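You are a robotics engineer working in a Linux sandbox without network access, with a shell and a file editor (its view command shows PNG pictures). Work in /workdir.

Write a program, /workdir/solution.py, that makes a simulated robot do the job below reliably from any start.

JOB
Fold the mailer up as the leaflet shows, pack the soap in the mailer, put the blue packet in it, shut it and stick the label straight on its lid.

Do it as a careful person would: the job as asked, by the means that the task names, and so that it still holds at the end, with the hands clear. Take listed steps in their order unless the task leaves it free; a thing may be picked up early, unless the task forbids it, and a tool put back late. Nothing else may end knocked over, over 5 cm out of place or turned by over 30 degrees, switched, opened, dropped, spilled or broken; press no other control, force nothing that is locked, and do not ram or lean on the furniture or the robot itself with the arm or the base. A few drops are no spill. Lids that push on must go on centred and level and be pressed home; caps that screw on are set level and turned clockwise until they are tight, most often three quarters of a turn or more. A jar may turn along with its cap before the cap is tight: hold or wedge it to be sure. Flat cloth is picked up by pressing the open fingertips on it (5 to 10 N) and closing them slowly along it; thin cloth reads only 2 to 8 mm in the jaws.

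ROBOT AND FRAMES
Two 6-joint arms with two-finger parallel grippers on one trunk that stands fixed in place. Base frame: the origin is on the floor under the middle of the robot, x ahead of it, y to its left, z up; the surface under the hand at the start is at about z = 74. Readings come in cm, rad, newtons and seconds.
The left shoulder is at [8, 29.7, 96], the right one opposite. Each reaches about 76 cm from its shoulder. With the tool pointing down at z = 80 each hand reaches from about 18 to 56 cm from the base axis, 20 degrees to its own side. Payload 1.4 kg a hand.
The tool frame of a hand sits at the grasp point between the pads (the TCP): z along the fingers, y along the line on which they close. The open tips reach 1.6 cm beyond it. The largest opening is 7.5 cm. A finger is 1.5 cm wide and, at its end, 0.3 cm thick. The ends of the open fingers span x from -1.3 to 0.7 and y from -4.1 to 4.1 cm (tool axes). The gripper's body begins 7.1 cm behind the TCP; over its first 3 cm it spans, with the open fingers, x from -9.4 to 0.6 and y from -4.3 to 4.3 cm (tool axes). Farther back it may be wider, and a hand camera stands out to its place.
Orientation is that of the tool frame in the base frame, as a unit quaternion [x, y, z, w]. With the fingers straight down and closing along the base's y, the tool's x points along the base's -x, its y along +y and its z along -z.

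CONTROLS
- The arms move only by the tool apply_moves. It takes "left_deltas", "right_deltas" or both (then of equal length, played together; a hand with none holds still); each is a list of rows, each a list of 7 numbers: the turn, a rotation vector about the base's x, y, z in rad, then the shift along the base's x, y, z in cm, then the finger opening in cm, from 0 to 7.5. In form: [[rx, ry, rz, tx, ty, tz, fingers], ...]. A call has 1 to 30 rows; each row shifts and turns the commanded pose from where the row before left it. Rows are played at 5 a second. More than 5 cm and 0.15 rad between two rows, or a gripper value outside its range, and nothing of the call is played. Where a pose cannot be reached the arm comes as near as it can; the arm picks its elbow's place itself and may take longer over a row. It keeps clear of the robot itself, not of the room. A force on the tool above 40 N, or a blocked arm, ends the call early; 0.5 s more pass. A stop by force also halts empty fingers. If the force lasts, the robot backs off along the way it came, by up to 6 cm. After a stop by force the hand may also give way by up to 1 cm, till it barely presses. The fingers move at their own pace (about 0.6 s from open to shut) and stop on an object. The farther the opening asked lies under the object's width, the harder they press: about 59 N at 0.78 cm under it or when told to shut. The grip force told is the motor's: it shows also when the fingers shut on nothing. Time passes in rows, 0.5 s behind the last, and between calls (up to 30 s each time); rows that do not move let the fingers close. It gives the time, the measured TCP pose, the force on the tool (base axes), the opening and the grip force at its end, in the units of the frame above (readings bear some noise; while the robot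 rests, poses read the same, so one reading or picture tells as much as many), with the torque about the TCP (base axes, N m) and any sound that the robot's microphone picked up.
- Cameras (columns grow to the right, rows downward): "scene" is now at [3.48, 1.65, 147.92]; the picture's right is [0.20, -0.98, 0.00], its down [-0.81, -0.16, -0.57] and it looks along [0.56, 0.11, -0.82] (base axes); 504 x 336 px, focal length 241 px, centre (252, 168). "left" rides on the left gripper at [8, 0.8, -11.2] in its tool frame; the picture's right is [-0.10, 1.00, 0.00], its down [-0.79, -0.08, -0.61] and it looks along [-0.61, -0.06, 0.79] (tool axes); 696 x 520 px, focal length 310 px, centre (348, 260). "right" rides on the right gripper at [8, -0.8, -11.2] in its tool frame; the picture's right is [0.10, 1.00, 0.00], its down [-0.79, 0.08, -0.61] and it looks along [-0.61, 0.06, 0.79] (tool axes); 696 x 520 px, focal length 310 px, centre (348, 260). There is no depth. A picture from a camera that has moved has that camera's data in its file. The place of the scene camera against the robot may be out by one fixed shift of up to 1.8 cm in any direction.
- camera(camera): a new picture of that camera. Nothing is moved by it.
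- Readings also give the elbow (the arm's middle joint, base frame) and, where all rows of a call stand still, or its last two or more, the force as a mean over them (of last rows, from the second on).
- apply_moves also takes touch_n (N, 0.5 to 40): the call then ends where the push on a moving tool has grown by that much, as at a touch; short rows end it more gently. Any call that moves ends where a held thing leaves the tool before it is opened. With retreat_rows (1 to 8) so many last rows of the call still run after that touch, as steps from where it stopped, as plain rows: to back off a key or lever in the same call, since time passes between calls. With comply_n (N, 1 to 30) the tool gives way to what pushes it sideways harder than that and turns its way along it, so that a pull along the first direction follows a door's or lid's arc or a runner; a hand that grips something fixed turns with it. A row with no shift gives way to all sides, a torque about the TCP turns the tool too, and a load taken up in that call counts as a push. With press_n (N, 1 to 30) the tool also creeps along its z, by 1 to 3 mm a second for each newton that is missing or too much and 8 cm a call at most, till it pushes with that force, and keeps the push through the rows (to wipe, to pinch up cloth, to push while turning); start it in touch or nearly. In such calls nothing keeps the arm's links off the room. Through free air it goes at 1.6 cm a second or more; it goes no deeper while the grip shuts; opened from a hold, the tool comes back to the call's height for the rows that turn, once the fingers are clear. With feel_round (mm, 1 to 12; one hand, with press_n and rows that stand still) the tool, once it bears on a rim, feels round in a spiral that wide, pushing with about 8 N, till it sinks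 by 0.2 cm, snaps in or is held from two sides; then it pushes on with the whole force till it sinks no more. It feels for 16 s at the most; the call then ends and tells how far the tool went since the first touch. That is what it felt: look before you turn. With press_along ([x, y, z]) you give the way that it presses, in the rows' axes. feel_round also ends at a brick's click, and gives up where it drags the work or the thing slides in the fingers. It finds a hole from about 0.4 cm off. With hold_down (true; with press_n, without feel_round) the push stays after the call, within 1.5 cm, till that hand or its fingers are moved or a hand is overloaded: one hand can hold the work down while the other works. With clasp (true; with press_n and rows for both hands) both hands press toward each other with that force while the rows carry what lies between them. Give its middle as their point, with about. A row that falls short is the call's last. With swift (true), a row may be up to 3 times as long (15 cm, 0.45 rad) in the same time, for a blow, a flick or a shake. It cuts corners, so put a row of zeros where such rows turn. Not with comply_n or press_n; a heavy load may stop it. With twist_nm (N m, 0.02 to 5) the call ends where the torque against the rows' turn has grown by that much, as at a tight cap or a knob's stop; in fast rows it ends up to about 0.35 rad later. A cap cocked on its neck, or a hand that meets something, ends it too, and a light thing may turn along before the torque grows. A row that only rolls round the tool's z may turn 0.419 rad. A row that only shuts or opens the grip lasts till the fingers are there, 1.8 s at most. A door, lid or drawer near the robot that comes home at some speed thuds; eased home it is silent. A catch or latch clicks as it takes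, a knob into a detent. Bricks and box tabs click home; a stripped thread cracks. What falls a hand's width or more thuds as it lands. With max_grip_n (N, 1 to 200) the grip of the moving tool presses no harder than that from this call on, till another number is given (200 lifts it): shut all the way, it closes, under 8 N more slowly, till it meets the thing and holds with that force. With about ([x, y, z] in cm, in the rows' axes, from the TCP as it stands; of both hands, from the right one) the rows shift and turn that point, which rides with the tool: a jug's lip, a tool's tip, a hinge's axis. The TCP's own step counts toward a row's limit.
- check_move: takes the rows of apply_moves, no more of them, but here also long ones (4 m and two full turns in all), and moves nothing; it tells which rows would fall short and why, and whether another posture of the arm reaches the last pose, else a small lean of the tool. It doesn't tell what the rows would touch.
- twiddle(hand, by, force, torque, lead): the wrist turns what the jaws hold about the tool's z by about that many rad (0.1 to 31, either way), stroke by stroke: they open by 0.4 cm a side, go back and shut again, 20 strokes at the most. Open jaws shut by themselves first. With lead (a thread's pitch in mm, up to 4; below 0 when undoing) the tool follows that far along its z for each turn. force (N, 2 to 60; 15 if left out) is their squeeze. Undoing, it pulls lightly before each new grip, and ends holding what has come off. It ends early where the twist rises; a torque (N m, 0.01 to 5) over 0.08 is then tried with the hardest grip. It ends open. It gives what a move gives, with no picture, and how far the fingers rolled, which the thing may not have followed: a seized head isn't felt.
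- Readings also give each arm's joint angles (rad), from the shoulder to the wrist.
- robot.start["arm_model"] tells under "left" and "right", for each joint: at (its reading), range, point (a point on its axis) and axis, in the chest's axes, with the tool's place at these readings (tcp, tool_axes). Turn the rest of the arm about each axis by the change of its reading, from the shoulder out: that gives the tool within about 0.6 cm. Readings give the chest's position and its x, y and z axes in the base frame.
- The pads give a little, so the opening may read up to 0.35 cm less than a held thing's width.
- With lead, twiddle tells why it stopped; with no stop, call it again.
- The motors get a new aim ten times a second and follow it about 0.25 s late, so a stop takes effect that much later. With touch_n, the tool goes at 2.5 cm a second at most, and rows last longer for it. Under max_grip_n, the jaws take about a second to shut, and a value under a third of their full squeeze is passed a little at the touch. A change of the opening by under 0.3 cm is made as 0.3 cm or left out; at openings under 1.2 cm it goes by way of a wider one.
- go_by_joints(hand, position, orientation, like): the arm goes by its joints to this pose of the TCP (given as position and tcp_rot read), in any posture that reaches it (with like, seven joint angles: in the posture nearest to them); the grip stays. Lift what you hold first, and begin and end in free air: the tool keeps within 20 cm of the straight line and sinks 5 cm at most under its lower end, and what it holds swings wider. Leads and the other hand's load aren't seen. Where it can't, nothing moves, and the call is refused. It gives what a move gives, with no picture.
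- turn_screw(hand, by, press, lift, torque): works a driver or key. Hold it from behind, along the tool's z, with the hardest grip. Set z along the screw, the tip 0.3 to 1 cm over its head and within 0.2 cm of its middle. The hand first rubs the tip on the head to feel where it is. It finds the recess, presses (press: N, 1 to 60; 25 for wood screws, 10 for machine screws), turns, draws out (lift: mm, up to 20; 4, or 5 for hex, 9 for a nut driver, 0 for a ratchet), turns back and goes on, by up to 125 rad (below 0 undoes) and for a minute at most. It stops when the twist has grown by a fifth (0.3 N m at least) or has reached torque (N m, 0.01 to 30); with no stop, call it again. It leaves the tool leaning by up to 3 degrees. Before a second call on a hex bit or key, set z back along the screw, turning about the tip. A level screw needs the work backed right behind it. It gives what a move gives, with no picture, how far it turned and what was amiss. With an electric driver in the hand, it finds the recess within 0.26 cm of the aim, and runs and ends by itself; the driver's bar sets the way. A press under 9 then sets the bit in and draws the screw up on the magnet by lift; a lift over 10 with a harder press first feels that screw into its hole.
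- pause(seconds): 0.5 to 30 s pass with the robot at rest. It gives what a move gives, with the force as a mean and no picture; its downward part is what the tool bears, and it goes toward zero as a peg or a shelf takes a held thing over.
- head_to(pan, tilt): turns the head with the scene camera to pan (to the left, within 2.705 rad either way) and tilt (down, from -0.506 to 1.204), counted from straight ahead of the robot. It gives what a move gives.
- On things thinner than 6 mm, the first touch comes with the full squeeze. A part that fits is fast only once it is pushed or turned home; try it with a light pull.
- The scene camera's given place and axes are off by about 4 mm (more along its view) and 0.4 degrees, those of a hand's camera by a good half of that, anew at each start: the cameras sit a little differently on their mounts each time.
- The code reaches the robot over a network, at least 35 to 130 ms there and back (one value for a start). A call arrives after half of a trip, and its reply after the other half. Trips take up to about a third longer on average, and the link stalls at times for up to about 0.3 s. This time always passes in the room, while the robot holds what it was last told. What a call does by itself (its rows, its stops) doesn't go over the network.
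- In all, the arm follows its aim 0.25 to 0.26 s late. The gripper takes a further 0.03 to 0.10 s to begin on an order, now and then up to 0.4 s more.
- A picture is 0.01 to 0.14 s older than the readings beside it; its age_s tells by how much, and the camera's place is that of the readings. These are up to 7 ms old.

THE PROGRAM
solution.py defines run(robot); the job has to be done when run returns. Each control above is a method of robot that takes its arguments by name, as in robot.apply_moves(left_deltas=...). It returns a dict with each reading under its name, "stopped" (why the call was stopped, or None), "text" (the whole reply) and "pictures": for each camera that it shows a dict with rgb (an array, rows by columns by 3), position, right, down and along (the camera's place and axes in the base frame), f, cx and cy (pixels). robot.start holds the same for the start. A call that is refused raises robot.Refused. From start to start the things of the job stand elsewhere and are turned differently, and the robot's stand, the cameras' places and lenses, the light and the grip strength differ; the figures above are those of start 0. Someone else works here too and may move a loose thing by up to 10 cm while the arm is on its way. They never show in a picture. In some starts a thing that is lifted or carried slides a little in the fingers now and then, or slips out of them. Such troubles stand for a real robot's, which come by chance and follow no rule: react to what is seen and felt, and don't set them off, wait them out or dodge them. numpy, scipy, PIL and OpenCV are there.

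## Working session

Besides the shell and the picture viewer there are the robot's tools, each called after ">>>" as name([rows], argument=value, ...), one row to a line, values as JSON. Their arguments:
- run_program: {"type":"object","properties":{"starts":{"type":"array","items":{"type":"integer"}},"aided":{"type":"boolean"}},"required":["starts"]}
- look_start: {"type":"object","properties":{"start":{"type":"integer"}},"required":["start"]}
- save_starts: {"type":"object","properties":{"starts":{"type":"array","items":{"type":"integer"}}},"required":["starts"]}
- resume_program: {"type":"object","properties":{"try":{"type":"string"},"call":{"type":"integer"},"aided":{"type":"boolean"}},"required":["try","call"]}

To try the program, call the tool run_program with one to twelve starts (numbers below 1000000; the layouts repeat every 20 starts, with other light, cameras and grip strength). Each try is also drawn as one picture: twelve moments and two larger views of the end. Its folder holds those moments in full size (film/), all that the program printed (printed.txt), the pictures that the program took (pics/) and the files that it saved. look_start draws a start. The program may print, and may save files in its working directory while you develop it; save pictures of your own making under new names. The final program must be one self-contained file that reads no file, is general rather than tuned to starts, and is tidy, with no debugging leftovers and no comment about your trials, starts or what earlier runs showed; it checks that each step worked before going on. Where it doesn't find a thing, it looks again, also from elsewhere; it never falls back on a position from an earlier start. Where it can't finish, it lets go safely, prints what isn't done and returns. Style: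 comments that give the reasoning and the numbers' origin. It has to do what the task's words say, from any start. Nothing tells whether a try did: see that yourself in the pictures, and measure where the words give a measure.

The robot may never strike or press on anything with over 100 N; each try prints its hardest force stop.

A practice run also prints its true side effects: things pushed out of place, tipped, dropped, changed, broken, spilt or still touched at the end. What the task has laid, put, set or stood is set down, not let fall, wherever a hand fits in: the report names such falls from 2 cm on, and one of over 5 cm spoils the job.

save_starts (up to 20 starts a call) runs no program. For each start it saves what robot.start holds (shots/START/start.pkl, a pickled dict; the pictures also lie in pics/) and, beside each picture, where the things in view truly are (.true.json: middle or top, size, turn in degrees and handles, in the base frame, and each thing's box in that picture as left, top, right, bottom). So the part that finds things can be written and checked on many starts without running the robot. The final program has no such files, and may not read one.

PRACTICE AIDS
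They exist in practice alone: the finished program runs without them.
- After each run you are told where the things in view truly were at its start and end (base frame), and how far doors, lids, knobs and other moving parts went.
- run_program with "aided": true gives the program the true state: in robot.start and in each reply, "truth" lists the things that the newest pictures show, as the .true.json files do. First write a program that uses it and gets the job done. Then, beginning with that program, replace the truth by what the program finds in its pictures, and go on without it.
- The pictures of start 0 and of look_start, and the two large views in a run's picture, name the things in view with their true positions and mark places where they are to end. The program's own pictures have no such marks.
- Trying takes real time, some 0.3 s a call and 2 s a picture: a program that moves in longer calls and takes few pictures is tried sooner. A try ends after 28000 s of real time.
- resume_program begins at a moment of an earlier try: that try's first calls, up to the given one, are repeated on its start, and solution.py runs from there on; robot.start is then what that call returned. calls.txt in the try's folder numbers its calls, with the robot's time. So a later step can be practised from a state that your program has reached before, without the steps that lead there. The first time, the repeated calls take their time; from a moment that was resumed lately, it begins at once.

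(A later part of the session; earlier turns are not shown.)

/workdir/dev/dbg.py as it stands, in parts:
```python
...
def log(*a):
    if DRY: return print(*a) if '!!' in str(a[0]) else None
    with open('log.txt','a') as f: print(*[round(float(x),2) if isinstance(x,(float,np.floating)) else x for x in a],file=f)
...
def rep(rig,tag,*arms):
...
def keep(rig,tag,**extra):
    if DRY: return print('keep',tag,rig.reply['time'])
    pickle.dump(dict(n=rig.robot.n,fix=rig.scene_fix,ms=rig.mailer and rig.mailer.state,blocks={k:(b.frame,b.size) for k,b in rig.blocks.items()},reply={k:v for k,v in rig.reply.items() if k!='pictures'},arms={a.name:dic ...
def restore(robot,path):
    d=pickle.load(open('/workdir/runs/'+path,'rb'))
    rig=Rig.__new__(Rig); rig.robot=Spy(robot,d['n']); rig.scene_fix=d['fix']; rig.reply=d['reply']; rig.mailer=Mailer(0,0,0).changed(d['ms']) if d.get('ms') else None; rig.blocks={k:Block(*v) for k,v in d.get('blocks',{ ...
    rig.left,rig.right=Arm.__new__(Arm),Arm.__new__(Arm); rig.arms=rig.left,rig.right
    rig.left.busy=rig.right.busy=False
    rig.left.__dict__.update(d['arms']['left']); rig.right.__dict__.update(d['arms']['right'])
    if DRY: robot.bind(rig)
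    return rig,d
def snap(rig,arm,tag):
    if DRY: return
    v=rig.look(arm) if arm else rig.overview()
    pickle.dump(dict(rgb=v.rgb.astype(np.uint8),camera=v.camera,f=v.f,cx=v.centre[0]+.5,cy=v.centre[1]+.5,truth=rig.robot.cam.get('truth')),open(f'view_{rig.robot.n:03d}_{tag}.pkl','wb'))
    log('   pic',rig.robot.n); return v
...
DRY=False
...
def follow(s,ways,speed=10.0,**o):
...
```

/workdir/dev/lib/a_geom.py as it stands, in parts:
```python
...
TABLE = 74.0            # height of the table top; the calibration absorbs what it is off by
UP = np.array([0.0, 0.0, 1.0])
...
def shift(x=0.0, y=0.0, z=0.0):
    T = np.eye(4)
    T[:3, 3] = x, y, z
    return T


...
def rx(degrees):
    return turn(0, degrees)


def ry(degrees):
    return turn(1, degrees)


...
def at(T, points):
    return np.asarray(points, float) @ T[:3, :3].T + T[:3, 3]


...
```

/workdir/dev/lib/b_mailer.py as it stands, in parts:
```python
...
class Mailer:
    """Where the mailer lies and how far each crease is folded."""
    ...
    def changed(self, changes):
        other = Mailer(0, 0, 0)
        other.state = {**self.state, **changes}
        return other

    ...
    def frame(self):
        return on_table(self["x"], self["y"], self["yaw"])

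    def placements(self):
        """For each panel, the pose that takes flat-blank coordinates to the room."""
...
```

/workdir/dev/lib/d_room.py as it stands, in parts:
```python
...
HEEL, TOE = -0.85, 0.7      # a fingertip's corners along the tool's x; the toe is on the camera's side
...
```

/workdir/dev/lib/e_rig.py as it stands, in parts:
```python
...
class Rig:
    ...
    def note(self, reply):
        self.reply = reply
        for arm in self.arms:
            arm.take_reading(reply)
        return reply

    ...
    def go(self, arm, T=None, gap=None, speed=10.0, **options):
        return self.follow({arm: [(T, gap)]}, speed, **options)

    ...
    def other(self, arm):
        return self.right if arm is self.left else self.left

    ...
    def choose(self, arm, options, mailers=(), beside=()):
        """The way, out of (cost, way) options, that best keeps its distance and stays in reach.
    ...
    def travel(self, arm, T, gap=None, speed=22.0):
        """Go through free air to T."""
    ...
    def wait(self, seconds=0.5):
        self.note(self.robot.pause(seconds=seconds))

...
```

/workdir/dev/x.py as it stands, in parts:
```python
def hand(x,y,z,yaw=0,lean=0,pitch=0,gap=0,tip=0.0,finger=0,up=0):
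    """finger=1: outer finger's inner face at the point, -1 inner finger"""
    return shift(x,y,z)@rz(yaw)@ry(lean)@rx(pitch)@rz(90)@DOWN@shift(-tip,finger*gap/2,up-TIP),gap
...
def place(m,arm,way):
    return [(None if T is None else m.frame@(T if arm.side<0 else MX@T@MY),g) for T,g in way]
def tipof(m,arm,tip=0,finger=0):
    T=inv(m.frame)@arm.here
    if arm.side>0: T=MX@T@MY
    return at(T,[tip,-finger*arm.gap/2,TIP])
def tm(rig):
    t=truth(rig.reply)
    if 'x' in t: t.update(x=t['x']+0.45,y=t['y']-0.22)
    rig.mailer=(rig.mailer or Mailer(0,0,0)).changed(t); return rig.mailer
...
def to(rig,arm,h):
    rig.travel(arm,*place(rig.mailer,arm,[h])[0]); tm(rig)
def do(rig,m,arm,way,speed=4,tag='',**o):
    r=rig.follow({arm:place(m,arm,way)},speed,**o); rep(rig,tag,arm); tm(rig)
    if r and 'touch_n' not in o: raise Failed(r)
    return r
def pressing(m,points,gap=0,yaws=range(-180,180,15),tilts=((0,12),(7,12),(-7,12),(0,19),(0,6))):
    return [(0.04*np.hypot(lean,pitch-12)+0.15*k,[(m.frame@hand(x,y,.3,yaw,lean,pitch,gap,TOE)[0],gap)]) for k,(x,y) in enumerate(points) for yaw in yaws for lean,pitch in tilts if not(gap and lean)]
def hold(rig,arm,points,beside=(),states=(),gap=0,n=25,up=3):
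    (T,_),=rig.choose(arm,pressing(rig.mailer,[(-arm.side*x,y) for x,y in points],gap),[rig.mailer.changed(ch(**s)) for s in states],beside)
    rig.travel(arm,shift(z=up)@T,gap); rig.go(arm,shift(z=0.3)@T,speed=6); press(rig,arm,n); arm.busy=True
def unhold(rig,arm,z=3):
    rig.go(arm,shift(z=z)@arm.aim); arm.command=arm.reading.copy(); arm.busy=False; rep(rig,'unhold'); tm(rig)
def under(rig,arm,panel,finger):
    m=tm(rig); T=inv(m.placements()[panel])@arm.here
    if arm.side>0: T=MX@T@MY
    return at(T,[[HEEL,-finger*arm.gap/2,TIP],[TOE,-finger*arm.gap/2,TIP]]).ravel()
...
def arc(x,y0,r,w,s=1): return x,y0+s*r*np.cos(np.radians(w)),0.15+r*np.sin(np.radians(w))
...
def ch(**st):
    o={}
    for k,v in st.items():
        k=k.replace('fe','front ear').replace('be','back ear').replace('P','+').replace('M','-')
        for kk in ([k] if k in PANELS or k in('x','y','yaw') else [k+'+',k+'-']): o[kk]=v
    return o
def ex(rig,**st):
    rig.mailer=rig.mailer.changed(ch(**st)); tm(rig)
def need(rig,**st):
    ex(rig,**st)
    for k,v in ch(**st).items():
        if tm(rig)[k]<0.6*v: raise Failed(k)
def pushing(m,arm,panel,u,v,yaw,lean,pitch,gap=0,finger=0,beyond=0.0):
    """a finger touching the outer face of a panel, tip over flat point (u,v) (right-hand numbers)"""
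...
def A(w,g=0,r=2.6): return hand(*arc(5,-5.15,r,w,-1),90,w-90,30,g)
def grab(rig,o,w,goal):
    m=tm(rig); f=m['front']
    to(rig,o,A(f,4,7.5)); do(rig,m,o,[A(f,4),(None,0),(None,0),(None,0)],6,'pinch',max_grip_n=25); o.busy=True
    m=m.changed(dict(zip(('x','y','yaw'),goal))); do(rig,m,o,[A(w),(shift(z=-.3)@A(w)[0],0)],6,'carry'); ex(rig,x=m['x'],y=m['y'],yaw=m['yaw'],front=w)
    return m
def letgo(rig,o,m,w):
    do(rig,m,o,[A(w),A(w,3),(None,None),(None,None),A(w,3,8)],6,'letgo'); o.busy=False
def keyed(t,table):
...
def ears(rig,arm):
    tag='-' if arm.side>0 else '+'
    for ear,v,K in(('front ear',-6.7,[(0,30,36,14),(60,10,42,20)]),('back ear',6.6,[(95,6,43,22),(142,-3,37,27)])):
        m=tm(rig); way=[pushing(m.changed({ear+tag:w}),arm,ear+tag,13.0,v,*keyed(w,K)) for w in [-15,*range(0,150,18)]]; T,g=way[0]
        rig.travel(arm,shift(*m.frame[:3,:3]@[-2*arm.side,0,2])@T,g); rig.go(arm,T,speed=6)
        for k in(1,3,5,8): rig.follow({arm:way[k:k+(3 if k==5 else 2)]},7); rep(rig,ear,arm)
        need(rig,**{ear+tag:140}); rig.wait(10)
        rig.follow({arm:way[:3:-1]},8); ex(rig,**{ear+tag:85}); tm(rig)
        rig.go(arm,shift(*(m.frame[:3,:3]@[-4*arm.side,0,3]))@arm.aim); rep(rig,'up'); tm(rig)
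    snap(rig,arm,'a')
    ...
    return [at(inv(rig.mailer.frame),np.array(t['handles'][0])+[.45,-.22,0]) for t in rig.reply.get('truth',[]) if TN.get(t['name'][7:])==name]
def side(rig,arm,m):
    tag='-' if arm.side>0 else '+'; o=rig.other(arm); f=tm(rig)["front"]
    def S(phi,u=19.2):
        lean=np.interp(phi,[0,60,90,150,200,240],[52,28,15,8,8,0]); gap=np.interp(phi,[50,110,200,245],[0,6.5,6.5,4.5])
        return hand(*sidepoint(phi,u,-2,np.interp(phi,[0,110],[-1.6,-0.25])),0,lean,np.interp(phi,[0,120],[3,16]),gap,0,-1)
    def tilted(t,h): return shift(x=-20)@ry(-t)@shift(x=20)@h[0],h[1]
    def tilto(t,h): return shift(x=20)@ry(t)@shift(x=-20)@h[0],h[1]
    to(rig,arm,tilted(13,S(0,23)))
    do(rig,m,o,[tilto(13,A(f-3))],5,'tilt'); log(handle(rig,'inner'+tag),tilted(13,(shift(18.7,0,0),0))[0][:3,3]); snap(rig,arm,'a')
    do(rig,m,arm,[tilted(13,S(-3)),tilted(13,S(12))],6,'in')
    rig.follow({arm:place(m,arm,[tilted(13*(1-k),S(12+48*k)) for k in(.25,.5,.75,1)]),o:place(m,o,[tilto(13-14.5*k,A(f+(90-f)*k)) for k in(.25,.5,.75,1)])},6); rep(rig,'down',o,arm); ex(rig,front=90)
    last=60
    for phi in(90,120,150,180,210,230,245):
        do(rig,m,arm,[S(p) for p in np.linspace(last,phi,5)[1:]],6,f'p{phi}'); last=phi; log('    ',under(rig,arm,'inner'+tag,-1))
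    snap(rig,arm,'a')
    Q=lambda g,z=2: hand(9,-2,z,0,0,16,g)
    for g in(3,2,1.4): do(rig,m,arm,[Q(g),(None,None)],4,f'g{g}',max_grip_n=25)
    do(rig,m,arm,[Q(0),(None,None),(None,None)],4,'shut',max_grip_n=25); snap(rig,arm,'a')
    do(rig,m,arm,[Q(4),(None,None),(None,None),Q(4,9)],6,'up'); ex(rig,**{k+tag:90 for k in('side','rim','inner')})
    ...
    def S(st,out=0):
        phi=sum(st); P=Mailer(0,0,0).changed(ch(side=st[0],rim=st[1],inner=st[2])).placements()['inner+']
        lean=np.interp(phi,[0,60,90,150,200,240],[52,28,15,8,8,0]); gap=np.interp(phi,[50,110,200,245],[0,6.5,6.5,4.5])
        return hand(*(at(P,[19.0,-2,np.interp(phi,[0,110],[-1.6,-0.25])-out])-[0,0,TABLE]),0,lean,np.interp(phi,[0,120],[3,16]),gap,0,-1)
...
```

View /workdir/v/a.png

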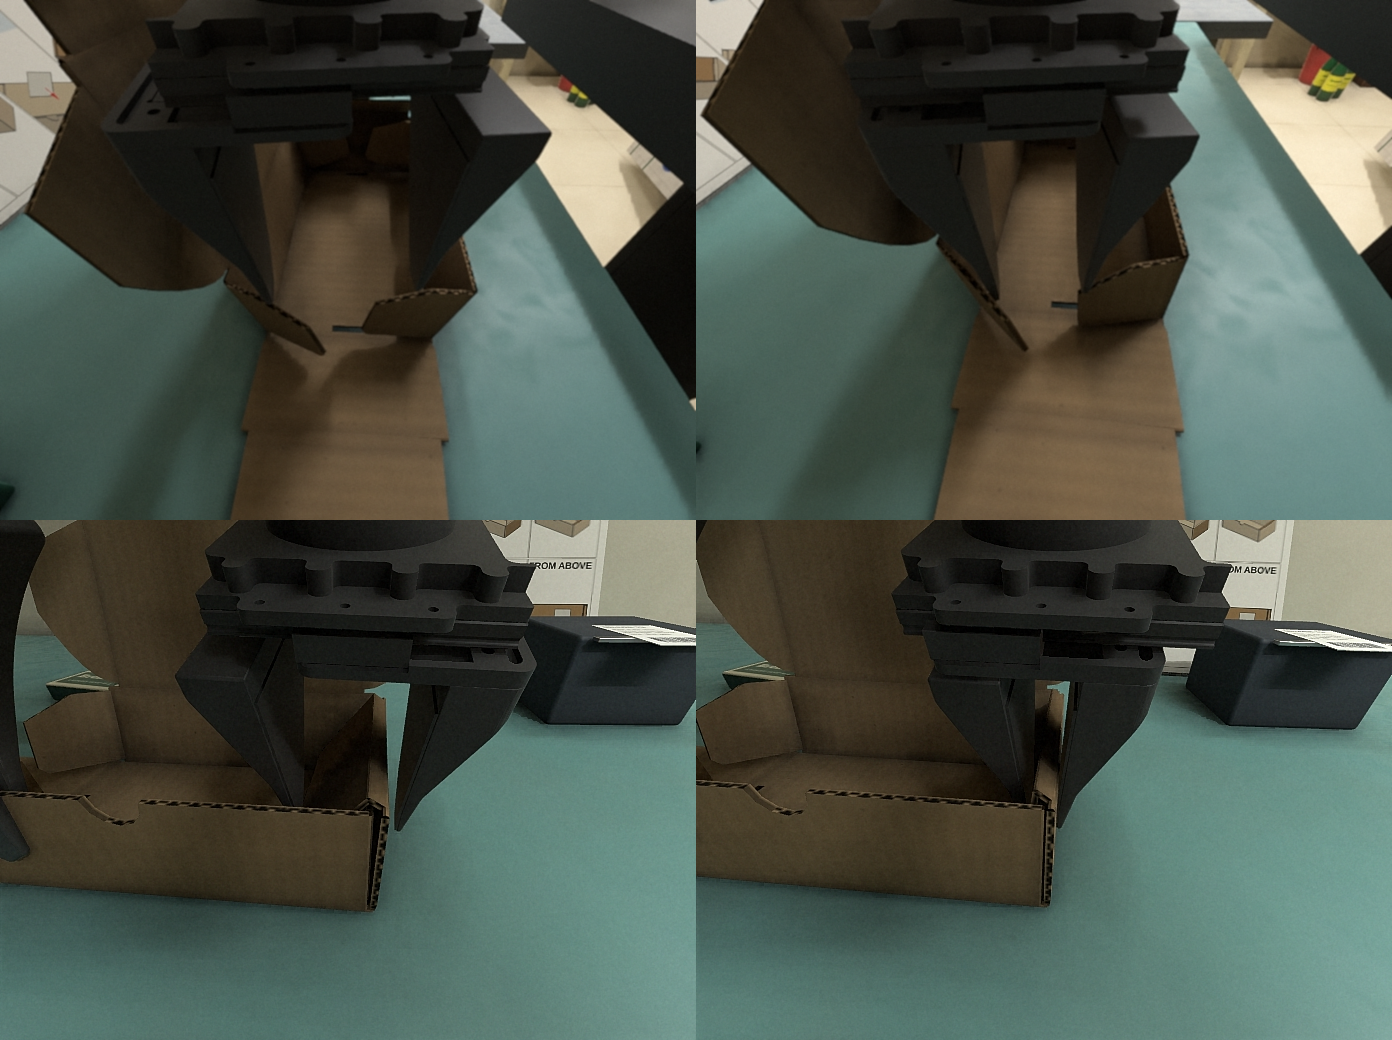

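```bash
cd /workdir; cat >> dev/dbg.py <<'E'
def resync(rig,n):
    if DRY: return
    rig.note(rig.robot.start); rig.robot.n=n
    for a in rig.arms: a.command=a.reading.copy(); a.gap_command=0 if a.gap<1.5 else a.gap
E
cat > dev/e.py <<'E'
@guarded
def run(robot):
    rig,d=restore(robot,'036_start3/keep_ears.pkl'); L,R=rig.arms; resync(rig,197); m=tm(rig)
    for k in range(5):
        rig.follow({R:[(shift(z=-.25)@R.aim,0),(None,None)]},2); rep(rig,'down',R)
        if R.force[2]>28: break
    rig.wait(3); rig.go(R); rep(rig,'wait',R)
    p=at(m.frame,[9,-2,2.5])
    for k in range(4):
        rig.follow({R:[(shift(*p)@rx(-5)@shift(*-p)@shift(z=.1)@R.aim,0),(None,None)]},3); rep(rig,'lean',R)
    snap(rig,R,'a')
E
dev/dry
```

```text
(no output)
```

>>> resume_program(try="036_start3", call=197, aided=true)

```text
start 3: the program ran to its end; ended at 512 s after 12 calls; force stops 0; side effects: pk box front is still touched; pk box right side is still touched; pk box right inner is still touched; picture: runs/038_start3/film.png
truly, at the start (base frame, cm): mailer middle [37.1, 0.1, 74.1], turned -84.0 degrees; soap middle [57.1, 25.3, 74.9], turned -99.0 degrees; mailer inside top [37.5, 0.1, 74.3], turned -84.0 degrees; blue packet middle [35.8, 36.7, 74.8], turned -66.0 degrees; label middle [54.3, -26.1, 81.5], turned -86.0 degrees; mailer right front ear middle [30.6, -11.9, 74.1], turned to -0.0 degrees (shut 90.0, open 0.0); mailer right outer wall middle [38.3, -11.8, 74.1], turned to -0.0 degrees (shut 90.0, open 0.0); mailer front wall middle [29.3, -0.7, 74.1], turned to 0.0 degrees (shut 90.0, open 0.0); mailer right wall top middle [38.7, -14.8, 74.1], turned to -0.0 degrees (shut 90.0, open 0.0); mailer right inner wall middle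 [39.0, -17.7, 74.1], turned to 0.0 degrees (shut 90.0, open 0.0); mailer right back ear middle [45.9, -10.2, 74.1], turned to 0.0 degrees (shut 90.0, open 0.0); mailer left inner wall middle [35.2, 17.9, 74.1], turned to -0.0 degrees (shut 90.0, open 0.0); mailer back wall middle [44.8, 0.9, 74.1], turned to -0.0 degrees (shut 90.0, open 0.0); mailer left wall top middle [35.5, 15.0, 74.1], turned to -0.0 degrees (shut 90.0, open 0.0); mailer left outer wall middle [35.8, 12.0, 74.1], turned to -0.0 degrees (shut 90.0, open 0.0); mailer left front ear middle [28.3, 10.4, 74.1], turned to -0.0 degrees (shut 90.0, open 0.0)
truly, at the end (base frame, cm): mailer middle [38.9, 4.2, 74.1], turned -89.0 degrees; soap middle [57.1, 25.3, 74.9], turned -99.0 degrees; mailer inside top [39.3, 4.2, 74.3], turned -89.0 degrees; blue packet middle [35.8, 36.7, 74.8], turned -66.0 degrees; label middle [54.3, -26.1, 81.5], turned -86.0 degrees; mailer right front ear middle [36.1, -4.8, 76.7], turned to 89.9 degrees (shut 90.0, open 0.0); mailer right inner wall middle [39.0, -4.4, 77.2], turned to 116.2 degrees (shut 90.0, open 0.0); mailer right outer wall middle [39.0, -5.1, 76.8], turned to 90.5 degrees (shut 90.0, open 0.0); mailer right wall top middle [39.0, -4.7, 79.6], turned to 63.5 degrees (shut 90.0, open 0.0); mailer right back ear middle [42.3, -4.7, 77.0], turned to 90.0 degrees (shut 90.0, open 0.0); mailer front wall middle [33.7, 4.2, 76.8], turned to 90.1 degrees (shut 90.0, open 0.0); mailer left outer wall middle [38.8, 16.2, 74.2], turned to 0.9 degrees (shut 90.0, open 0.0); mailer left back ear middle [42.4, 14.3, 77.0], turned to 63.6 degrees (shut 90.0, open 0.0); mailer left wall top middle [38.7, 19.2, 74.2], turned to 1.2 degrees (shut 90.0, open 0.0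); mailer right lid wing middle [45.8, -5.8, 84.4], turned to 0.7 degrees (shut 90.0, open 0.0); mailer back wall middle [44.5, 4.3, 76.8], turned to 80.4 degrees (shut 90.0, open 0.0)
truly, parts that move: mailer right front ear turns from 90 (shut) to 0 (open) degrees: -0 at the start, -1.3 to 138.3 on the way, 89.9 at the end; mailer right outer wall turns from 90 (shut) to 0 (open) degrees: -0 at the start, -0 to 90.5 on the way, 90.5 at the end; mailer front wall turns from 90 (shut) to 0 (open) degrees: 0 at the start, 0 to 90.3 on the way, 90.1 at the end; mailer right wall top turns from 90 (shut) to 0 (open) degrees: -0 at the start, -0.2 to 63.9 on the way, 63.5 at the end; mailer right inner wall turns from 90 (shut) to 0 (open) degrees: 0 at the start, 0 to 123.4 on the way, 116.2 at the end; mailer right back ear turns from 90 (shut) to 0 (open) degrees: 0 at the start, -1.3 to 124.1 on the way, 90 at the end; mailer left inner wall turns from 90 (shut) to 0 (open) degrees: -0 at the start, -0 to 0.9 on the way, 0.9 at the end; mailer back wall turns from 90 (shut) to 0 (open) degrees: -0 at the start, -0 to 86.1 on the way, 80.4 at the end
```

```bash
cd /workdir; dev/lg 200 190
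```

```text
runs/038_start3
497 down r:e[-0.0,-0.1,0.1] 0.3 F[-1,-2,6] g1.01 | x=38.8 y=4.1 yaw=-90 fe+=90 inner+=123 side+=90 rim+=53 be+=90 front=90 be-=64 back=76
498 down r:e[-0.1,-0.1,0.3] 0.7 F[-1,-2,11] g0.91 | rim+=55
499 down r:e[-0.1,-0.2,0.6] 0.9 F[-2,-1,14] g0.89 |
500 down r:e[-0.1,-0.2,0.7] 0.8 F[-1,-2,21] g0.87 |
501 down r:e[-0.1,-0.2,0.9] 0.9 F[-3,-2,24] g0.86 | inner+=121 rim+=58
506 wait r:e[-0.1,-0.2,0.9] 0.9 F[-3,-2,24] g0.86 | back=80
507 lean r:e[-0.1,-0.1,0.8] 0.6 F[-4,-5,20] g0.98 | inner+=119 rim+=60
509 lean r:e[-0.2,-0.1,0.7] 0.7 F[-1,-6,17] g1.3 |
510 lean r:e[-0.2,-0.1,0.6] 0.8 F[-1,-4,15] g1.65 | inner+=117 rim+=63
   !! right arm -0.3 run:rig.follow({R:[(shift(*p)@rx(-5)@shift(*
512 lean r:e[-0.1,0.2,0.5] 3.2 F[-2,-4,12] g1.87 | the right forearm leant on something, up to 14 N
   pic 209
```

```bash
cd /workdir; python3 - <<'E'
s=open('dev/x.py').read()
i=s.index('def side(rig'); s=s[:i]+'''def S(st,out=0,u=19.1):
    if np.isscalar(st): st=(st,0,0)
    phi=sum(st); P=Mailer(0,0,0).changed(ch(side=st[0],rim=st[1],inner=st[2])).placements()['inner+']
    lean=np.interp(phi,[0,60,90,150,200,240],[52,28,15,8,8,0]); gap=np.interp(phi,[50,110,200,245],[0,6.5,6.5,4.5])
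    return hand(*(at(P,[u,-2,np.interp(phi,[0,110],[-1.6,-0.25])-out])-[0,0,TABLE]),0,lean,np.interp(phi,[0,120],[3,16]),gap,0,-1)
def raise_side(rig,arm,m):
    o=rig.other(arm); f=tm(rig)["front"]
    def tilted(t,h): return shift(x=-20)@ry(-t)@shift(x=20)@h[0],h[1]
    def tilto(t,h): return shift(x=20)@ry(t)@shift(x=-20)@h[0],h[1]
    to(rig,arm,tilted(13,S(0,0,23)))
    do(rig,m,o,[tilto(13,A(f-6))],5,'tilt'); snap(rig,arm,'a')
    do(rig,m,arm,[tilted(13,S(-3)),tilted(13,S(12))],6,'in')
    rig.follow({arm:place(m,arm,[tilted(13*(1-k),S(12+48*k)) for k in(.25,.5,.75,1)]),o:place(m,o,[tilto(13-14.5*k,A(f+(91-f)*k)) for k in(.25,.5,.75,1)])},6); rep(rig,'down',o,arm); ex(rig,front=90)
def nudge(rig,arm,m):
    tag='-' if arm.side>0 else '+'
    way=[pushing(m.changed(dict(back=w,lid=0)),arm,'wing'+tag,11,16,0,50,5) for w in(62,80,98)]
    rig.travel(arm,*way[0]); rig.follow({arm:way[1:]},5); rep(rig,'nudge'); rig.follow({arm:way[1::-1]},3); rep(rig,'nudged')
def roll(rig,arm,m,s0):
    tag='-' if arm.side>0 else '+'
    K=np.array([(s0,0,0),(92,15,12),(92,80,20),(92,92,65)])
    for a,b in zip(K,K[1:]):
        for half in np.linspace(a,b,7)[1:].reshape(2,3,3):
            do(rig,m,arm,[S(s) for s in half],6,f'p{half[-1].sum():.0f}')
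    Q=lambda g,z=2.3: hand(9,-2,z,0,0,16,g)
    for g in(3,2): do(rig,m,arm,[Q(g),(None,None)],4,f'g{g}',max_grip_n=25)
    do(rig,m,arm,[Q(0),(None,None),(None,None)],4,'shut',max_grip_n=25)
    for k in range(1,7):
        if tm(rig)['rim'+tag]>82 or arm.force[2]>28: break
        do(rig,m,arm,[Q(0,2.3-.27*k),(None,None)],2,'down')
    snap(rig,arm,'a'); do(rig,m,arm,[(None,4)],6,'open'); do(rig,m,arm,[Q(4,9)],6,'up'); ex(rig,**{k+tag:90 for k in('side','rim','inner')})
def walls(rig):
    L,R=rig.arms; m=tm(rig); b=m['back']
    def G(d,gap,out=0,lean=-20): T,g=hand(*arc(4.5,5.15,15.55,b,-1),90,lean,35,gap,0,-1,d/.82); return shift(y=-out)@shift(x=.7*d)@T,g
    to(rig,R,G(-2,4,1.2,-10))
    (T,_),=rig.choose(L,pressing(m,[(-4,17)]),[m.changed(dict(back=0))])
    rig.travel(L,shift(*(m.frame[:3,1]*-1.0+8*UP))@T,0); rig.go(L,shift(z=.3)@T,speed=6); rep(rig,'rock'); L.busy=True
    do(rig,m,R,[G(0.8,4,1.2,-10),G(2.7,3.8,0.2)],6,'under'); R.busy=True
    unhold(rig,L,9); to(rig,L,hand(22,12,12,0,20,15))
    do(rig,m,R,[(None,0)]*4,4,'pinch',max_grip_n=25); assert DRY or R.gap>0.15
    F=lambda w,r,g=0: hand(*arc(4.5,-5.15,r,w,-1),90,w-90,35,g)
    m=m.changed(dict(zip('xy',at(m.frame,[0,1.5,0]))))
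    do(rig,m,R,[F(70,4.2),F(90,4.2)],6,'up')
    m=m.changed(dict(x=34.5,y=5,yaw=-99)); do(rig,m,R,[F(90,4.2)],8,'carry'); ex(rig,x=34.5,y=5,yaw=-99)
    do(rig,m,R,[F(90,1.5)],1.5,'seat',touch_n=5); r=tipof(m,R)[2]-.15; log('r',r,under(rig,R,'front',0))
    for w in(110,130,142,150):
        do(rig,m,R,[F(w-8,r),F(w,r)],6,f'w{w}')
    rig.wait(10); snap(rig,L,'a')
    do(rig,m,R,[F(w,r) for w in (130,110,88)],6,'back'); ex(rig,front=88)
    B=lambda w,x=5.5: hand(*arc(x,5.15,np.interp(w,[100,130],[15.6,11]),w),0,np.interp(w,[30,130],[48,8]),np.interp(w,[30,80],[15,0]),0,TOE)
    to(rig,L,hand(11,21.5,4,0,48,15,0,TOE))
    do(rig,m,L,[hand(9.5,22,2,0,48,15,0,TOE),hand(5.5,22,2,0,48,15,0,TOE)]+[B(w) for w in (*range(27,98,10),80,60,40)],8,'raise'); ex(rig,back=50)
    do(rig,m,R,[(None,3)],6,'open'); do(rig,m,R,[F(88,8,3)],6,'rel'); R.busy=False; need(rig,front=80); keep(rig,'front'); L.busy=True
    hold(rig,R,[(17.5,0),(18.5,-2)],place(m,L,[B(w) for w in(60,90,120,148)]),[dict(back=w) for w in range(60,141,10)],2.5); m=tm(rig)
    do(rig,m,L,[B(w) for w in range(50,151,10)],8,'over')
    rig.wait(10); snap(rig,None,'a')
    do(rig,m,L,[B(w) for w in range(140,60,-10)],8,'rel'); L.busy=False; need(rig,back=80); unhold(rig,R); rig.wait(); tm(rig); keep(rig,'back')
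'''
s=s.replace("do(rig,m,o,[A(w),A(w,3),(None,None),(None,None),A(w,3,8)],6,'letgo')","do(rig,m,o,[A(w),A(w,3)],6,'open'); do(rig,m,o,[A(w,3,8)],6,'letgo')")
s=s.replace("for k in(1,3,5,8): rig.follow({arm:way[k:k+(3 if k==5 else 2)]},7); rep(rig,ear,arm)","way=way[:-1] if v>0 else way; rig.follow({arm:way[1:]},7); rep(rig,ear,arm)").replace("need(rig,**{ear+tag:140}); rig.wait(10)","need(rig,**{ear+tag:120}); rig.wait(6)")
open('dev/x.py','w').write(s)
E
cat > dev/e.py <<'E'
@guarded
def run(robot):
    rig,d=restore(robot,'030_start3/keep_lid.pkl'); L,R=rig.arms
    walls(rig)
    m=grab(rig,R,84,(39,4,-90)); ears(rig,L); letgo(rig,R,m,84)
    m=grab(rig,L,84,(39,4,-90)); ears(rig,R); keep(rig,'ears')
    raise_side(rig,R,m); do(rig,m,R,[S(w) for w in(75,90,105,90,70,50,35)],6,'raised'); ex(rig,sideP=48); nudge(rig,R,m); keep(rig,'nudged')
    to(rig,R,S(35)); roll(rig,R,m,35); letgo(rig,L,m,88); keep(rig,'side1'); need(rig,rimP=90)
    m=grab(rig,R,88,(39,4,-90)); raise_side(rig,L,m); roll(rig,L,m,60); letgo(rig,R,m,88); keep(rig,'side2')
E
dev/dry
```

```text
keep front 64
keep back 95
keep ears 187
keep nudged 210
keep side1 237
keep side2 279
```

>>> resume_program(try="030_start3", call=100, aided=true)

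```text
start 3: the program ran to its end; ended at 314 s after 30 calls; force stops 0; side effects: pk box right inner is still touched; picture: runs/039_start3/film.png
truly, at the start (base frame, cm): mailer middle [37.1, 0.1, 74.1], turned -84.0 degrees; soap middle [57.1, 25.3, 74.9], turned -99.0 degrees; mailer inside top [37.5, 0.1, 74.3], turned -84.0 degrees; blue packet middle [35.8, 36.7, 74.8], turned -66.0 degrees; label middle [54.3, -26.1, 81.5], turned -86.0 degrees; mailer right front ear middle [30.6, -11.9, 74.1], turned to -0.0 degrees (shut 90.0, open 0.0); mailer right outer wall middle [38.3, -11.8, 74.1], turned to -0.0 degrees (shut 90.0, open 0.0); mailer front wall middle [29.3, -0.7, 74.1], turned to 0.0 degrees (shut 90.0, open 0.0); mailer right wall top middle [38.7, -14.8, 74.1], turned to -0.0 degrees (shut 90.0, open 0.0); mailer right inner wall middle [39.0, -17.7, 74.1], turned to 0.0 degrees (shut 90.0, open 0.0); mailer right back ear middle [45.9, -10.2, 74.1], turned to 0.0 degrees (shut 90.0, open 0.0); mailer left inner wall middle [35.2, 17.9, 74.1], turned to -0.0 degrees (shut 90.0, open 0.0); mailer back wall middle [44.8, 0.9, 74.1], turned to -0.0 degrees (shut 90.0, open 0.0); mailer left wall top middle [35.5, 15.0, 74.1], turned to -0.0 degrees (shut 90.0, open 0.0); mailer left outer wall middle [35.8, 12.0, 74.1], turned to -0.0 degrees (shut 90.0, open 0.0); mailer left front ear middle [28.3, 10.4, 74.1], turned to -0.0 degrees (shut 90.0, open 0.0)
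truly, at the end (base frame, cm): mailer middle [33.5, 4.4, 74.2], turned -104.0 degrees; soap middle [57.1, 25.3, 74.9], turned -99.0 degrees; mailer inside top [33.8, 4.3, 74.3], turned -104.0 degrees; blue packet middle [35.8, 36.7, 74.8], turned -66.0 degrees; label middle [54.3, -26.1, 81.5], turned -86.0 degrees; mailer right inner wall middle [29.2, -12.9, 74.1], turned to 0.1 degrees (shut 90.0, open 0.0); mailer right wall top middle [29.9, -10.1, 74.1], turned to -0.0 degrees (shut 90.0, open 0.0); mailer right outer wall middle [30.6, -7.2, 74.2], turned to -0.1 degrees (shut 90.0, open 0.0); mailer right front ear middle [25.4, -5.1, 76.6], turned to -7.4 degrees (shut 90.0, open 0.0); mailer right back ear middle [37.9, -8.2, 75.4], turned to -0.1 degrees (shut 90.0, open 0.0); mailer left lid wing middle [49.6, 10.9, 79.3], turned to 1.3 degrees (shut 90.0, open 0.0); mailer lid middle [47.2, 1.1, 79.2], turned to 0.6 degrees (shut 90.0, open 0.0); mailer tuck flap middle [53.3, -0.4, 82.8], turned to -0.5 degrees (shut 90.0, open 0.0); mailer left back ear middle [43.2, 13.6, 75.4], turned to 0.0 degrees (shut 90.0, open 0.0); mailer back wall middle [40.7, 2.7, 75.5], turned to 29.1 degrees (shut 90.0, open 0.0); mailer right lid wing middle [44.8, -8.7, 79.2], turned to 0.0 degrees (shut 90.0, open 0.0)
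truly, parts that move: mailer right front ear turns from 90 (shut) to 0 (open) degrees: -0 at the start, -18.8 to -0 on the way, -7.4 at the end; mailer right outer wall turns from 90 (shut) to 0 (open) degrees: -0 at the start, -0.1 to 2.6 on the way, -0.1 at the end; mailer front wall turns from 90 (shut) to 0 (open) degrees: 0 at the start, 0 to 144.7 on the way, 86.1 at the end; mailer right wall top turns from 90 (shut) to 0 (open) degrees: -0 at the start, -0.2 to -0 on the way, -0 at the end; mailer right inner wall turns from 90 (shut) to 0 (open) degrees: 0 at the start, -0.1 to 0.1 on the way, 0.1 at the end; mailer right back ear turns from 90 (shut) to 0 (open) degrees: 0 at the start, -0.5 to 0 on the way, -0.1 at the end; mailer left inner wall turns from 90 (shut) to 0 (open) degrees: -0 at the start, -0 to -0 on the way, -0 at the end; mailer back wall turns from 90 (shut) to 0 (open) degrees: -0 at the start, -0 to 43.3 on the way, 29.1 at the end
```

```bash
cd /workdir; dev/lg 200 190
```

```text
runs/039_start3
222 rock | x=33.0 y=5.1 yaw=-64 tilt=24 z=2.1 back=24
224 under r:e[-0.1,0.1,0.3] 0.7 F[1,1,1] g3.71 |
225 unhold |
236 pinch r:e[0.8,0.8,0.7] 2.8 F[0,0,1] g0.28 | tilt=16 z=1.4 front=50
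238 up r:e[0.2,0.5,0.5] 1.9 F[-2,-2,2] g0.28 | x=34.0 y=6.1 tilt=10 z=0.9 front=77
240 carry r:e[0.6,0.5,0.4] 2.4 F[1,1,1] g0.28 | x=34.9 y=5.7 yaw=-98
243 seat r:e[0.0,0.0,0.0] 0.0 F[-1,-1,1] g0.27 | tilt=0 z=0.1 front=87 stopped in row 9 (right hand): the force on the tool changed by as muc
r 2.98 [ 3.75 -8.65 -0.02  4.99 -7.73 -0.03]
245 w110 r:e[0.4,0.4,0.1] 1.8 F[-1,0,3] g0.28 | front=107
247 w130 r:e[0.1,0.1,0.1] 1.0 F[-1,-1,3] g0.28 | front=128
248 w142 r:e[-0.0,0.1,0.3] 0.9 F[0,-1,4] g0.28 | x=34.5 tilt=2 front=139 fe+=-3 fe-=-3
250 w150 r:e[0.0,0.3,0.8] 1.8 F[-2,-2,7] g0.32 | tilt=5 z=0.5 front=143 fe+=-11 back=22 fe-=-11
   pic 116
265 back r:e[-0.0,0.3,0.0] 0.4 F[0,1,0] g0.28 | tilt=0 z=0.1 front=88 fe+=-7 fe-=-7
278 raise l:e[0.1,0.2,-0.0] 1.0 F[-1,0,0] g0.0 | y=5.2 yaw=-100 tilt=6 z=0.8 front=94 side+=2 lid=2 back=38
278 open r:e[-0.1,0.1,-0.0] 0.9 F[0,0,0] g2.97 | x=33.6 y=4.6 yaw=-103 tilt=3 z=0.2 front=86
280 rel r:e[-0.1,0.0,-0.1] 0.8 F[1,0,0] g2.97 |
KEEP front call 122
294 press r:e[-0.4,0.1,-0.3] 1.3 F[1,-4,25] g2.57 | tilt=0 side+=-0 back=29
299 over l:e[0.1,0.0,0.2] 0.4 F[1,-1,0] g0.0 |
   pic 129
314 rel l:e[0.1,-0.1,0.2] 0.5 F[1,0,0] g0.0 |
    do(rig,m,L,[B(w) for w in range(140,60,-10)],8,'rel'); L.busy=False; need(rig,back=80); unhold(rig,R); rig.wait(); tm(rig); keep(rig,'back')
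                                                                         ~~~~^^^^^^^^^^^^^
  File "solution.py", line 1011, in need
    if tm(rig)[k]<0.6*v: raise Failed(k)
                         ^^^^^^^^^^^^^^^
<run_path>.Failed: back
```

```bash
cd /workdir; python3 - <<'E'
s=open('dev/x.py').read()
i=s.index("    do(rig,m,L,[hand(9.5,22,2,0,48,15,0,TOE)"); j=s.index("    do(rig,m,R,[(None,3)],6,'open')")
s=s[:i]+s[j:]
s=s.replace("do(rig,m,L,[B(w) for w in range(50,151,10)],8,'over')","do(rig,m,L,[hand(9.5,22,2,0,48,15,0,TOE),hand(5.5,22,2,0,48,15,0,TOE)]+[B(w) for w in range(28,149,10)],8,'over')").replace("for w in(110,130,142,150)","for w in(110,130,146)")
open('dev/x.py','w').write(s)
E
dev/dry
```

```text
keep front 55
keep back 89
keep ears 180
keep nudged 204
keep side1 230
keep side2 272
```

>>> resume_program(try="030_start3", call=100, aided=true)

```text
start 3: the program ran to its end; ended at 466 s after 95 calls; force stops 0; side effects: none; picture: runs/040_start3/film.png
truly, at the start (base frame, cm): mailer middle [37.1, 0.1, 74.1], turned -84.0 degrees; soap middle [57.1, 25.3, 74.9], turned -99.0 degrees; mailer inside top [37.5, 0.1, 74.3], turned -84.0 degrees; blue packet middle [35.8, 36.7, 74.8], turned -66.0 degrees; label middle [54.3, -26.1, 81.5], turned -86.0 degrees; mailer right front ear middle [30.6, -11.9, 74.1], turned to -0.0 degrees (shut 90.0, open 0.0); mailer right outer wall middle [38.3, -11.8, 74.1], turned to -0.0 degrees (shut 90.0, open 0.0); mailer front wall middle [29.3, -0.7, 74.1], turned to 0.0 degrees (shut 90.0, open 0.0); mailer right wall top middle [38.7, -14.8, 74.1], turned to -0.0 degrees (shut 90.0, open 0.0); mailer right inner wall middle [39.0, -17.7, 74.1], turned to 0.0 degrees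 (shut 90.0, open 0.0); mailer right back ear middle [45.9, -10.2, 74.1], turned to 0.0 degrees (shut 90.0, open 0.0); mailer left inner wall middle [35.2, 17.9, 74.1], turned to -0.0 degrees (shut 90.0, open 0.0); mailer back wall middle [44.8, 0.9, 74.1], turned to -0.0 degrees (shut 90.0, open 0.0); mailer left wall top middle [35.5, 15.0, 74.1], turned to -0.0 degrees (shut 90.0, open 0.0); mailer left outer wall middle [35.8, 12.0, 74.1], turned to -0.0 degrees (shut 90.0, open 0.0); mailer left front ear middle [28.3, 10.4, 74.1], turned to -0.0 degrees (shut 90.0, open 0.0)
truly, at the end (base frame, cm): mailer middle [38.7, 4.0, 74.1], turned -90.0 degrees; soap middle [57.1, 25.3, 74.9], turned -99.0 degrees; mailer inside top [39.1, 4.0, 74.3], turned -90.0 degrees; blue packet middle [35.8, 36.7, 74.8], turned -66.0 degrees; label middle [54.3, -26.1, 81.5], turned -86.0 degrees; mailer right front ear middle [35.6, -5.4, 76.9], turned to 80.8 degrees (shut 90.0, open 0.0); mailer left front ear middle [35.5, 13.2, 76.9], turned to 85.2 degrees (shut 90.0, open 0.0); mailer front wall middle [33.3, 4.0, 76.8], turned to 84.7 degrees (shut 90.0, open 0.0); mailer right lid wing middle [45.2, -6.1, 84.4], turned to 1.5 degrees (shut 90.0, open 0.0); mailer right back ear middle [42.4, -6.1, 76.9], turned to 59.8 degrees (shut 90.0, open 0.0); mailer right outer wall middle [38.8, -7.8, 75.0], turned to 19.1 degrees (shut 90.0, open 0.0); mailer right wall top middle [38.8, -10.7, 76.0], turned to 1.1 degrees (shut 90.0, open 0.0); mailer right inner wall middle [38.8, -13.4, 77.1], turned to 1.2 degrees (shut 90.0, open 0.0); mailer left back ear middle [42.3, 14.1, 76.9], turned to 59.7 degrees (shut 90.0, open 0.0); mailer left outer wall middle [38.7, 16.0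, 74.2], turned to 0.6 degrees (shut 90.0, open 0.0); mailer left lid wing middle [45.2, 14.2, 84.4], turned to 0.9 degrees (shut 90.0, open 0.0)
truly, parts that move: mailer right front ear turns from 90 (shut) to 0 (open) degrees: -0 at the start, -11.7 to 137.8 on the way, 80.8 at the end; mailer right outer wall turns from 90 (shut) to 0 (open) degrees: -0 at the start, -0 to 46.6 on the way, 19.1 at the end; mailer front wall turns from 90 (shut) to 0 (open) degrees: 0 at the start, 0 to 142 on the way, 84.7 at the end; mailer right wall top turns from 90 (shut) to 0 (open) degrees: -0 at the start, -0.2 to 10 on the way, 1.1 at the end; mailer right inner wall turns from 90 (shut) to 0 (open) degrees: 0 at the start, 0 to 8.9 on the way, 1.2 at the end; mailer right back ear turns from 90 (shut) to 0 (open) degrees: 0 at the start, -8.3 to 103.8 on the way, 59.8 at the end; mailer left inner wall turns from 90 (shut) to 0 (open) degrees: -0 at the start, -0.1 to 0.6 on the way, 0.6 at the end; mailer back wall turns from 90 (shut) to 0 (open) degrees: -0 at the start, -0 to 140.1 on the way, 81.8 at the end
```

```bash
cd /workdir; dev/lg 200 190 | tail -n +9
```

```text
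r 3.13 [ 3.61 -8.8  -0.07  4.85 -7.87 -0.09]
245 w110 r:e[0.5,0.4,0.1] 1.9 F[0,-1,3] g0.28 | front=106
247 w130 r:e[0.1,0.1,0.1] 1.1 F[-2,0,2] g0.28 | front=128
249 w146 r:e[-0.0,0.2,0.7] 1.4 F[-1,0,5] g0.29 | tilt=4 front=141 fe+=-6 fe-=-6
   pic 115
264 back r:e[0.0,0.2,0.1] 0.7 F[0,-1,1] g0.27 | x=34.3 y=5.2 tilt=0 front=88 fe+=-1 fe-=-1
269 open r:e[-0.2,0.0,-0.0] 0.7 F[1,0,0] g2.97 | tilt=14 z=1.2 front=84
271 rel r:e[-0.2,0.0,-0.1] 0.4 F[0,1,-1] g2.97 | x=33.6 yaw=-101 tilt=22 z=2.0 front=80
KEEP front call 119
284 press r:e[-0.2,-0.0,-0.3] 0.7 F[1,-3,26] g2.58 | x=33.1 tilt=0 z=0.1
292 over l:e[0.4,-0.2,0.3] 0.8 F[2,0,3] g0.0 | lid=15 be+=-3 back=138
   pic 127
306 rel l:e[0.0,-0.2,0.2] 1.1 F[-2,0,1] g0.0 | lid=1 be+=-1 back=82
308 unhold |
KEEP back call 130
320 pinch r:e[0.1,-0.2,0.0] 0.6 F[0,0,4] g0.26 |
322 carry r:e[0.1,-0.2,0.2] 0.9 F[-2,-1,6] g0.26 | x=38.7 y=4.2 yaw=-90 front=84 back=87
332 front ear l:e[0.3,0.0,0.1] 1.4 F[2,0,0] g0.0 | x=39.2 fe-=144 back=81
341 up | fe-=85
351 back ear l:e[0.3,0.8,-0.3] 2.8 F[1,4,-1] g0.0 | x=39.6 y=3.6 yaw=-94 be-=103 wing-=7 back=87
360 up | yaw=-92 be-=60 wing-=1
   pic 147
362 open r:e[0.3,-0.3,-0.0] 1.0 F[1,0,-1] g2.96 |
363 letgo r:e[0.1,-0.2,0.0] 0.7 F[0,0,0] g2.96 |
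374 pinch l:e[-0.1,0.2,0.1] 0.6 F[-1,0,1] g0.27 | back=81
376 carry l:e[0.3,-0.0,0.3] 1.1 F[-3,4,7] g0.27 | x=39.1 y=4.2 yaw=-90
386 front ear r:e[0.2,-0.3,-0.1] 0.8 F[1,-1,-1] g0.0 | fe+=138
396 up | fe+=81
403 back ear r:e[0.3,-0.8,-0.5] 2.7 F[1,-2,-2] g0.0 | x=39.6 y=4.6 yaw=-87 be+=104 wing+=4 back=83
413 up | be+=60 wing+=1
   pic 165
KEEP ears call 165
417 tilt l:e[-0.2,0.2,-0.1] 0.4 F[0,0,-1] g0.27 | x=38.4 y=5.0 yaw=-89 tilt=12 z=4.0 front=74 side-=2 back=80
   pic 168
419 in r:e[0.2,-0.2,-0.2] 0.9 F[1,-1,-1] g0.0 | inner+=3 rim+=4 side+=8
422 down l:e[-0.1,-0.0,0.4] 1.2 F[-1,4,12] g0.27 r:e[0.2,-0.4,-0.1] 0.9 F[-1,-3,1] g1.09 | y=4.1 tilt=0 z=-0.1 inner+=9 front=91 rim+=10 side+=47 fe+=87 be+=68 back=69
426 raised r:e[0.1,-0.3,0.1] 0.7 F[-1,1,1] g0.68 | inner+=1 rim+=1 side+=41 be+=63
432 nudge | wing+=6 be+=59 back=91 side+=4 fe+=85
436 nudged | wing+=2 back=82
KEEP nudged call 174
442 p77 r:e[0.1,-0.2,-0.0] 0.6 F[0,0,0] g2.9 | fe+=81 side+=14
444 p119 r:e[0.2,-0.2,0.1] 0.6 F[-1,-1,1] g6.5 |
445 p156 r:e[0.2,-0.2,0.1] 0.6 F[1,0,0] g6.5 |
446 p192 r:e[0.1,-0.3,0.2] 0.6 F[-1,0,1] g6.5 |
447 p220 r:e[0.2,-0.2,-0.0] 0.6 F[0,0,1] g5.7 |
449 p249 r:e[0.2,-0.2,-0.0] 0.5 F[-1,-1,1] g4.5 |
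450 g3 r:e[0.1,-0.3,-0.1] 0.5 F[-1,-1,0] g2.96 |
451 g2 r:e[0.2,-0.3,-0.0] 0.6 F[0,1,1] g2.16 |
453 shut r:e[0.2,-0.1,-0.1] 0.5 F[-1,-2,1] g0.24 | fe+=90 side+=19
454 down r:e[0.1,-0.1,0.1] 0.4 F[0,-1,3] g0.24 |
455 down r:e[0.1,-0.2,0.4] 0.4 F[1,0,9] g0.24 |
456 down r:e[0.2,-0.2,0.5] 0.4 F[-2,-2,15] g0.24 |
458 down r:e[0.2,-0.2,0.7] 0.5 F[-2,-1,17] g0.24 |
458 down r:e[0.2,-0.1,0.9] 0.6 F[-2,-2,22] g0.24 |
460 down r:e[0.1,-0.2,1.1] 0.5 F[-4,-2,28] g0.24 |
   pic 191
461 open r:e[0.0,-0.3,0.2] 0.3 F[0,-1,3] g4.04 | fe+=81 side+=9
463 up r:e[0.0,-0.1,-0.2] 0.1 F[-1,0,-1] g4.04 | side+=13
464 open l:e[-0.2,0.1,-0.0] 0.4 F[0,0,0] g2.97 | front=85 side+=19
466 letgo l:e[-0.0,0.1,-0.2] 0.4 F[0,1,0] g2.97 |
KEEP side1 call 195
    to(rig,R,S(35)); roll(rig,R,m,35); letgo(rig,L,m,88); keep(rig,'side1'); need(rig,rimP=90)
                                                                             ~~~~^^^^^^^^^^^^^
  File "solution.py", line 1011, in need
    if tm(rig)[k]<0.6*v: raise Failed(k)
                         ^^^^^^^^^^^^^^^
<run_path>.Failed: rim+
```

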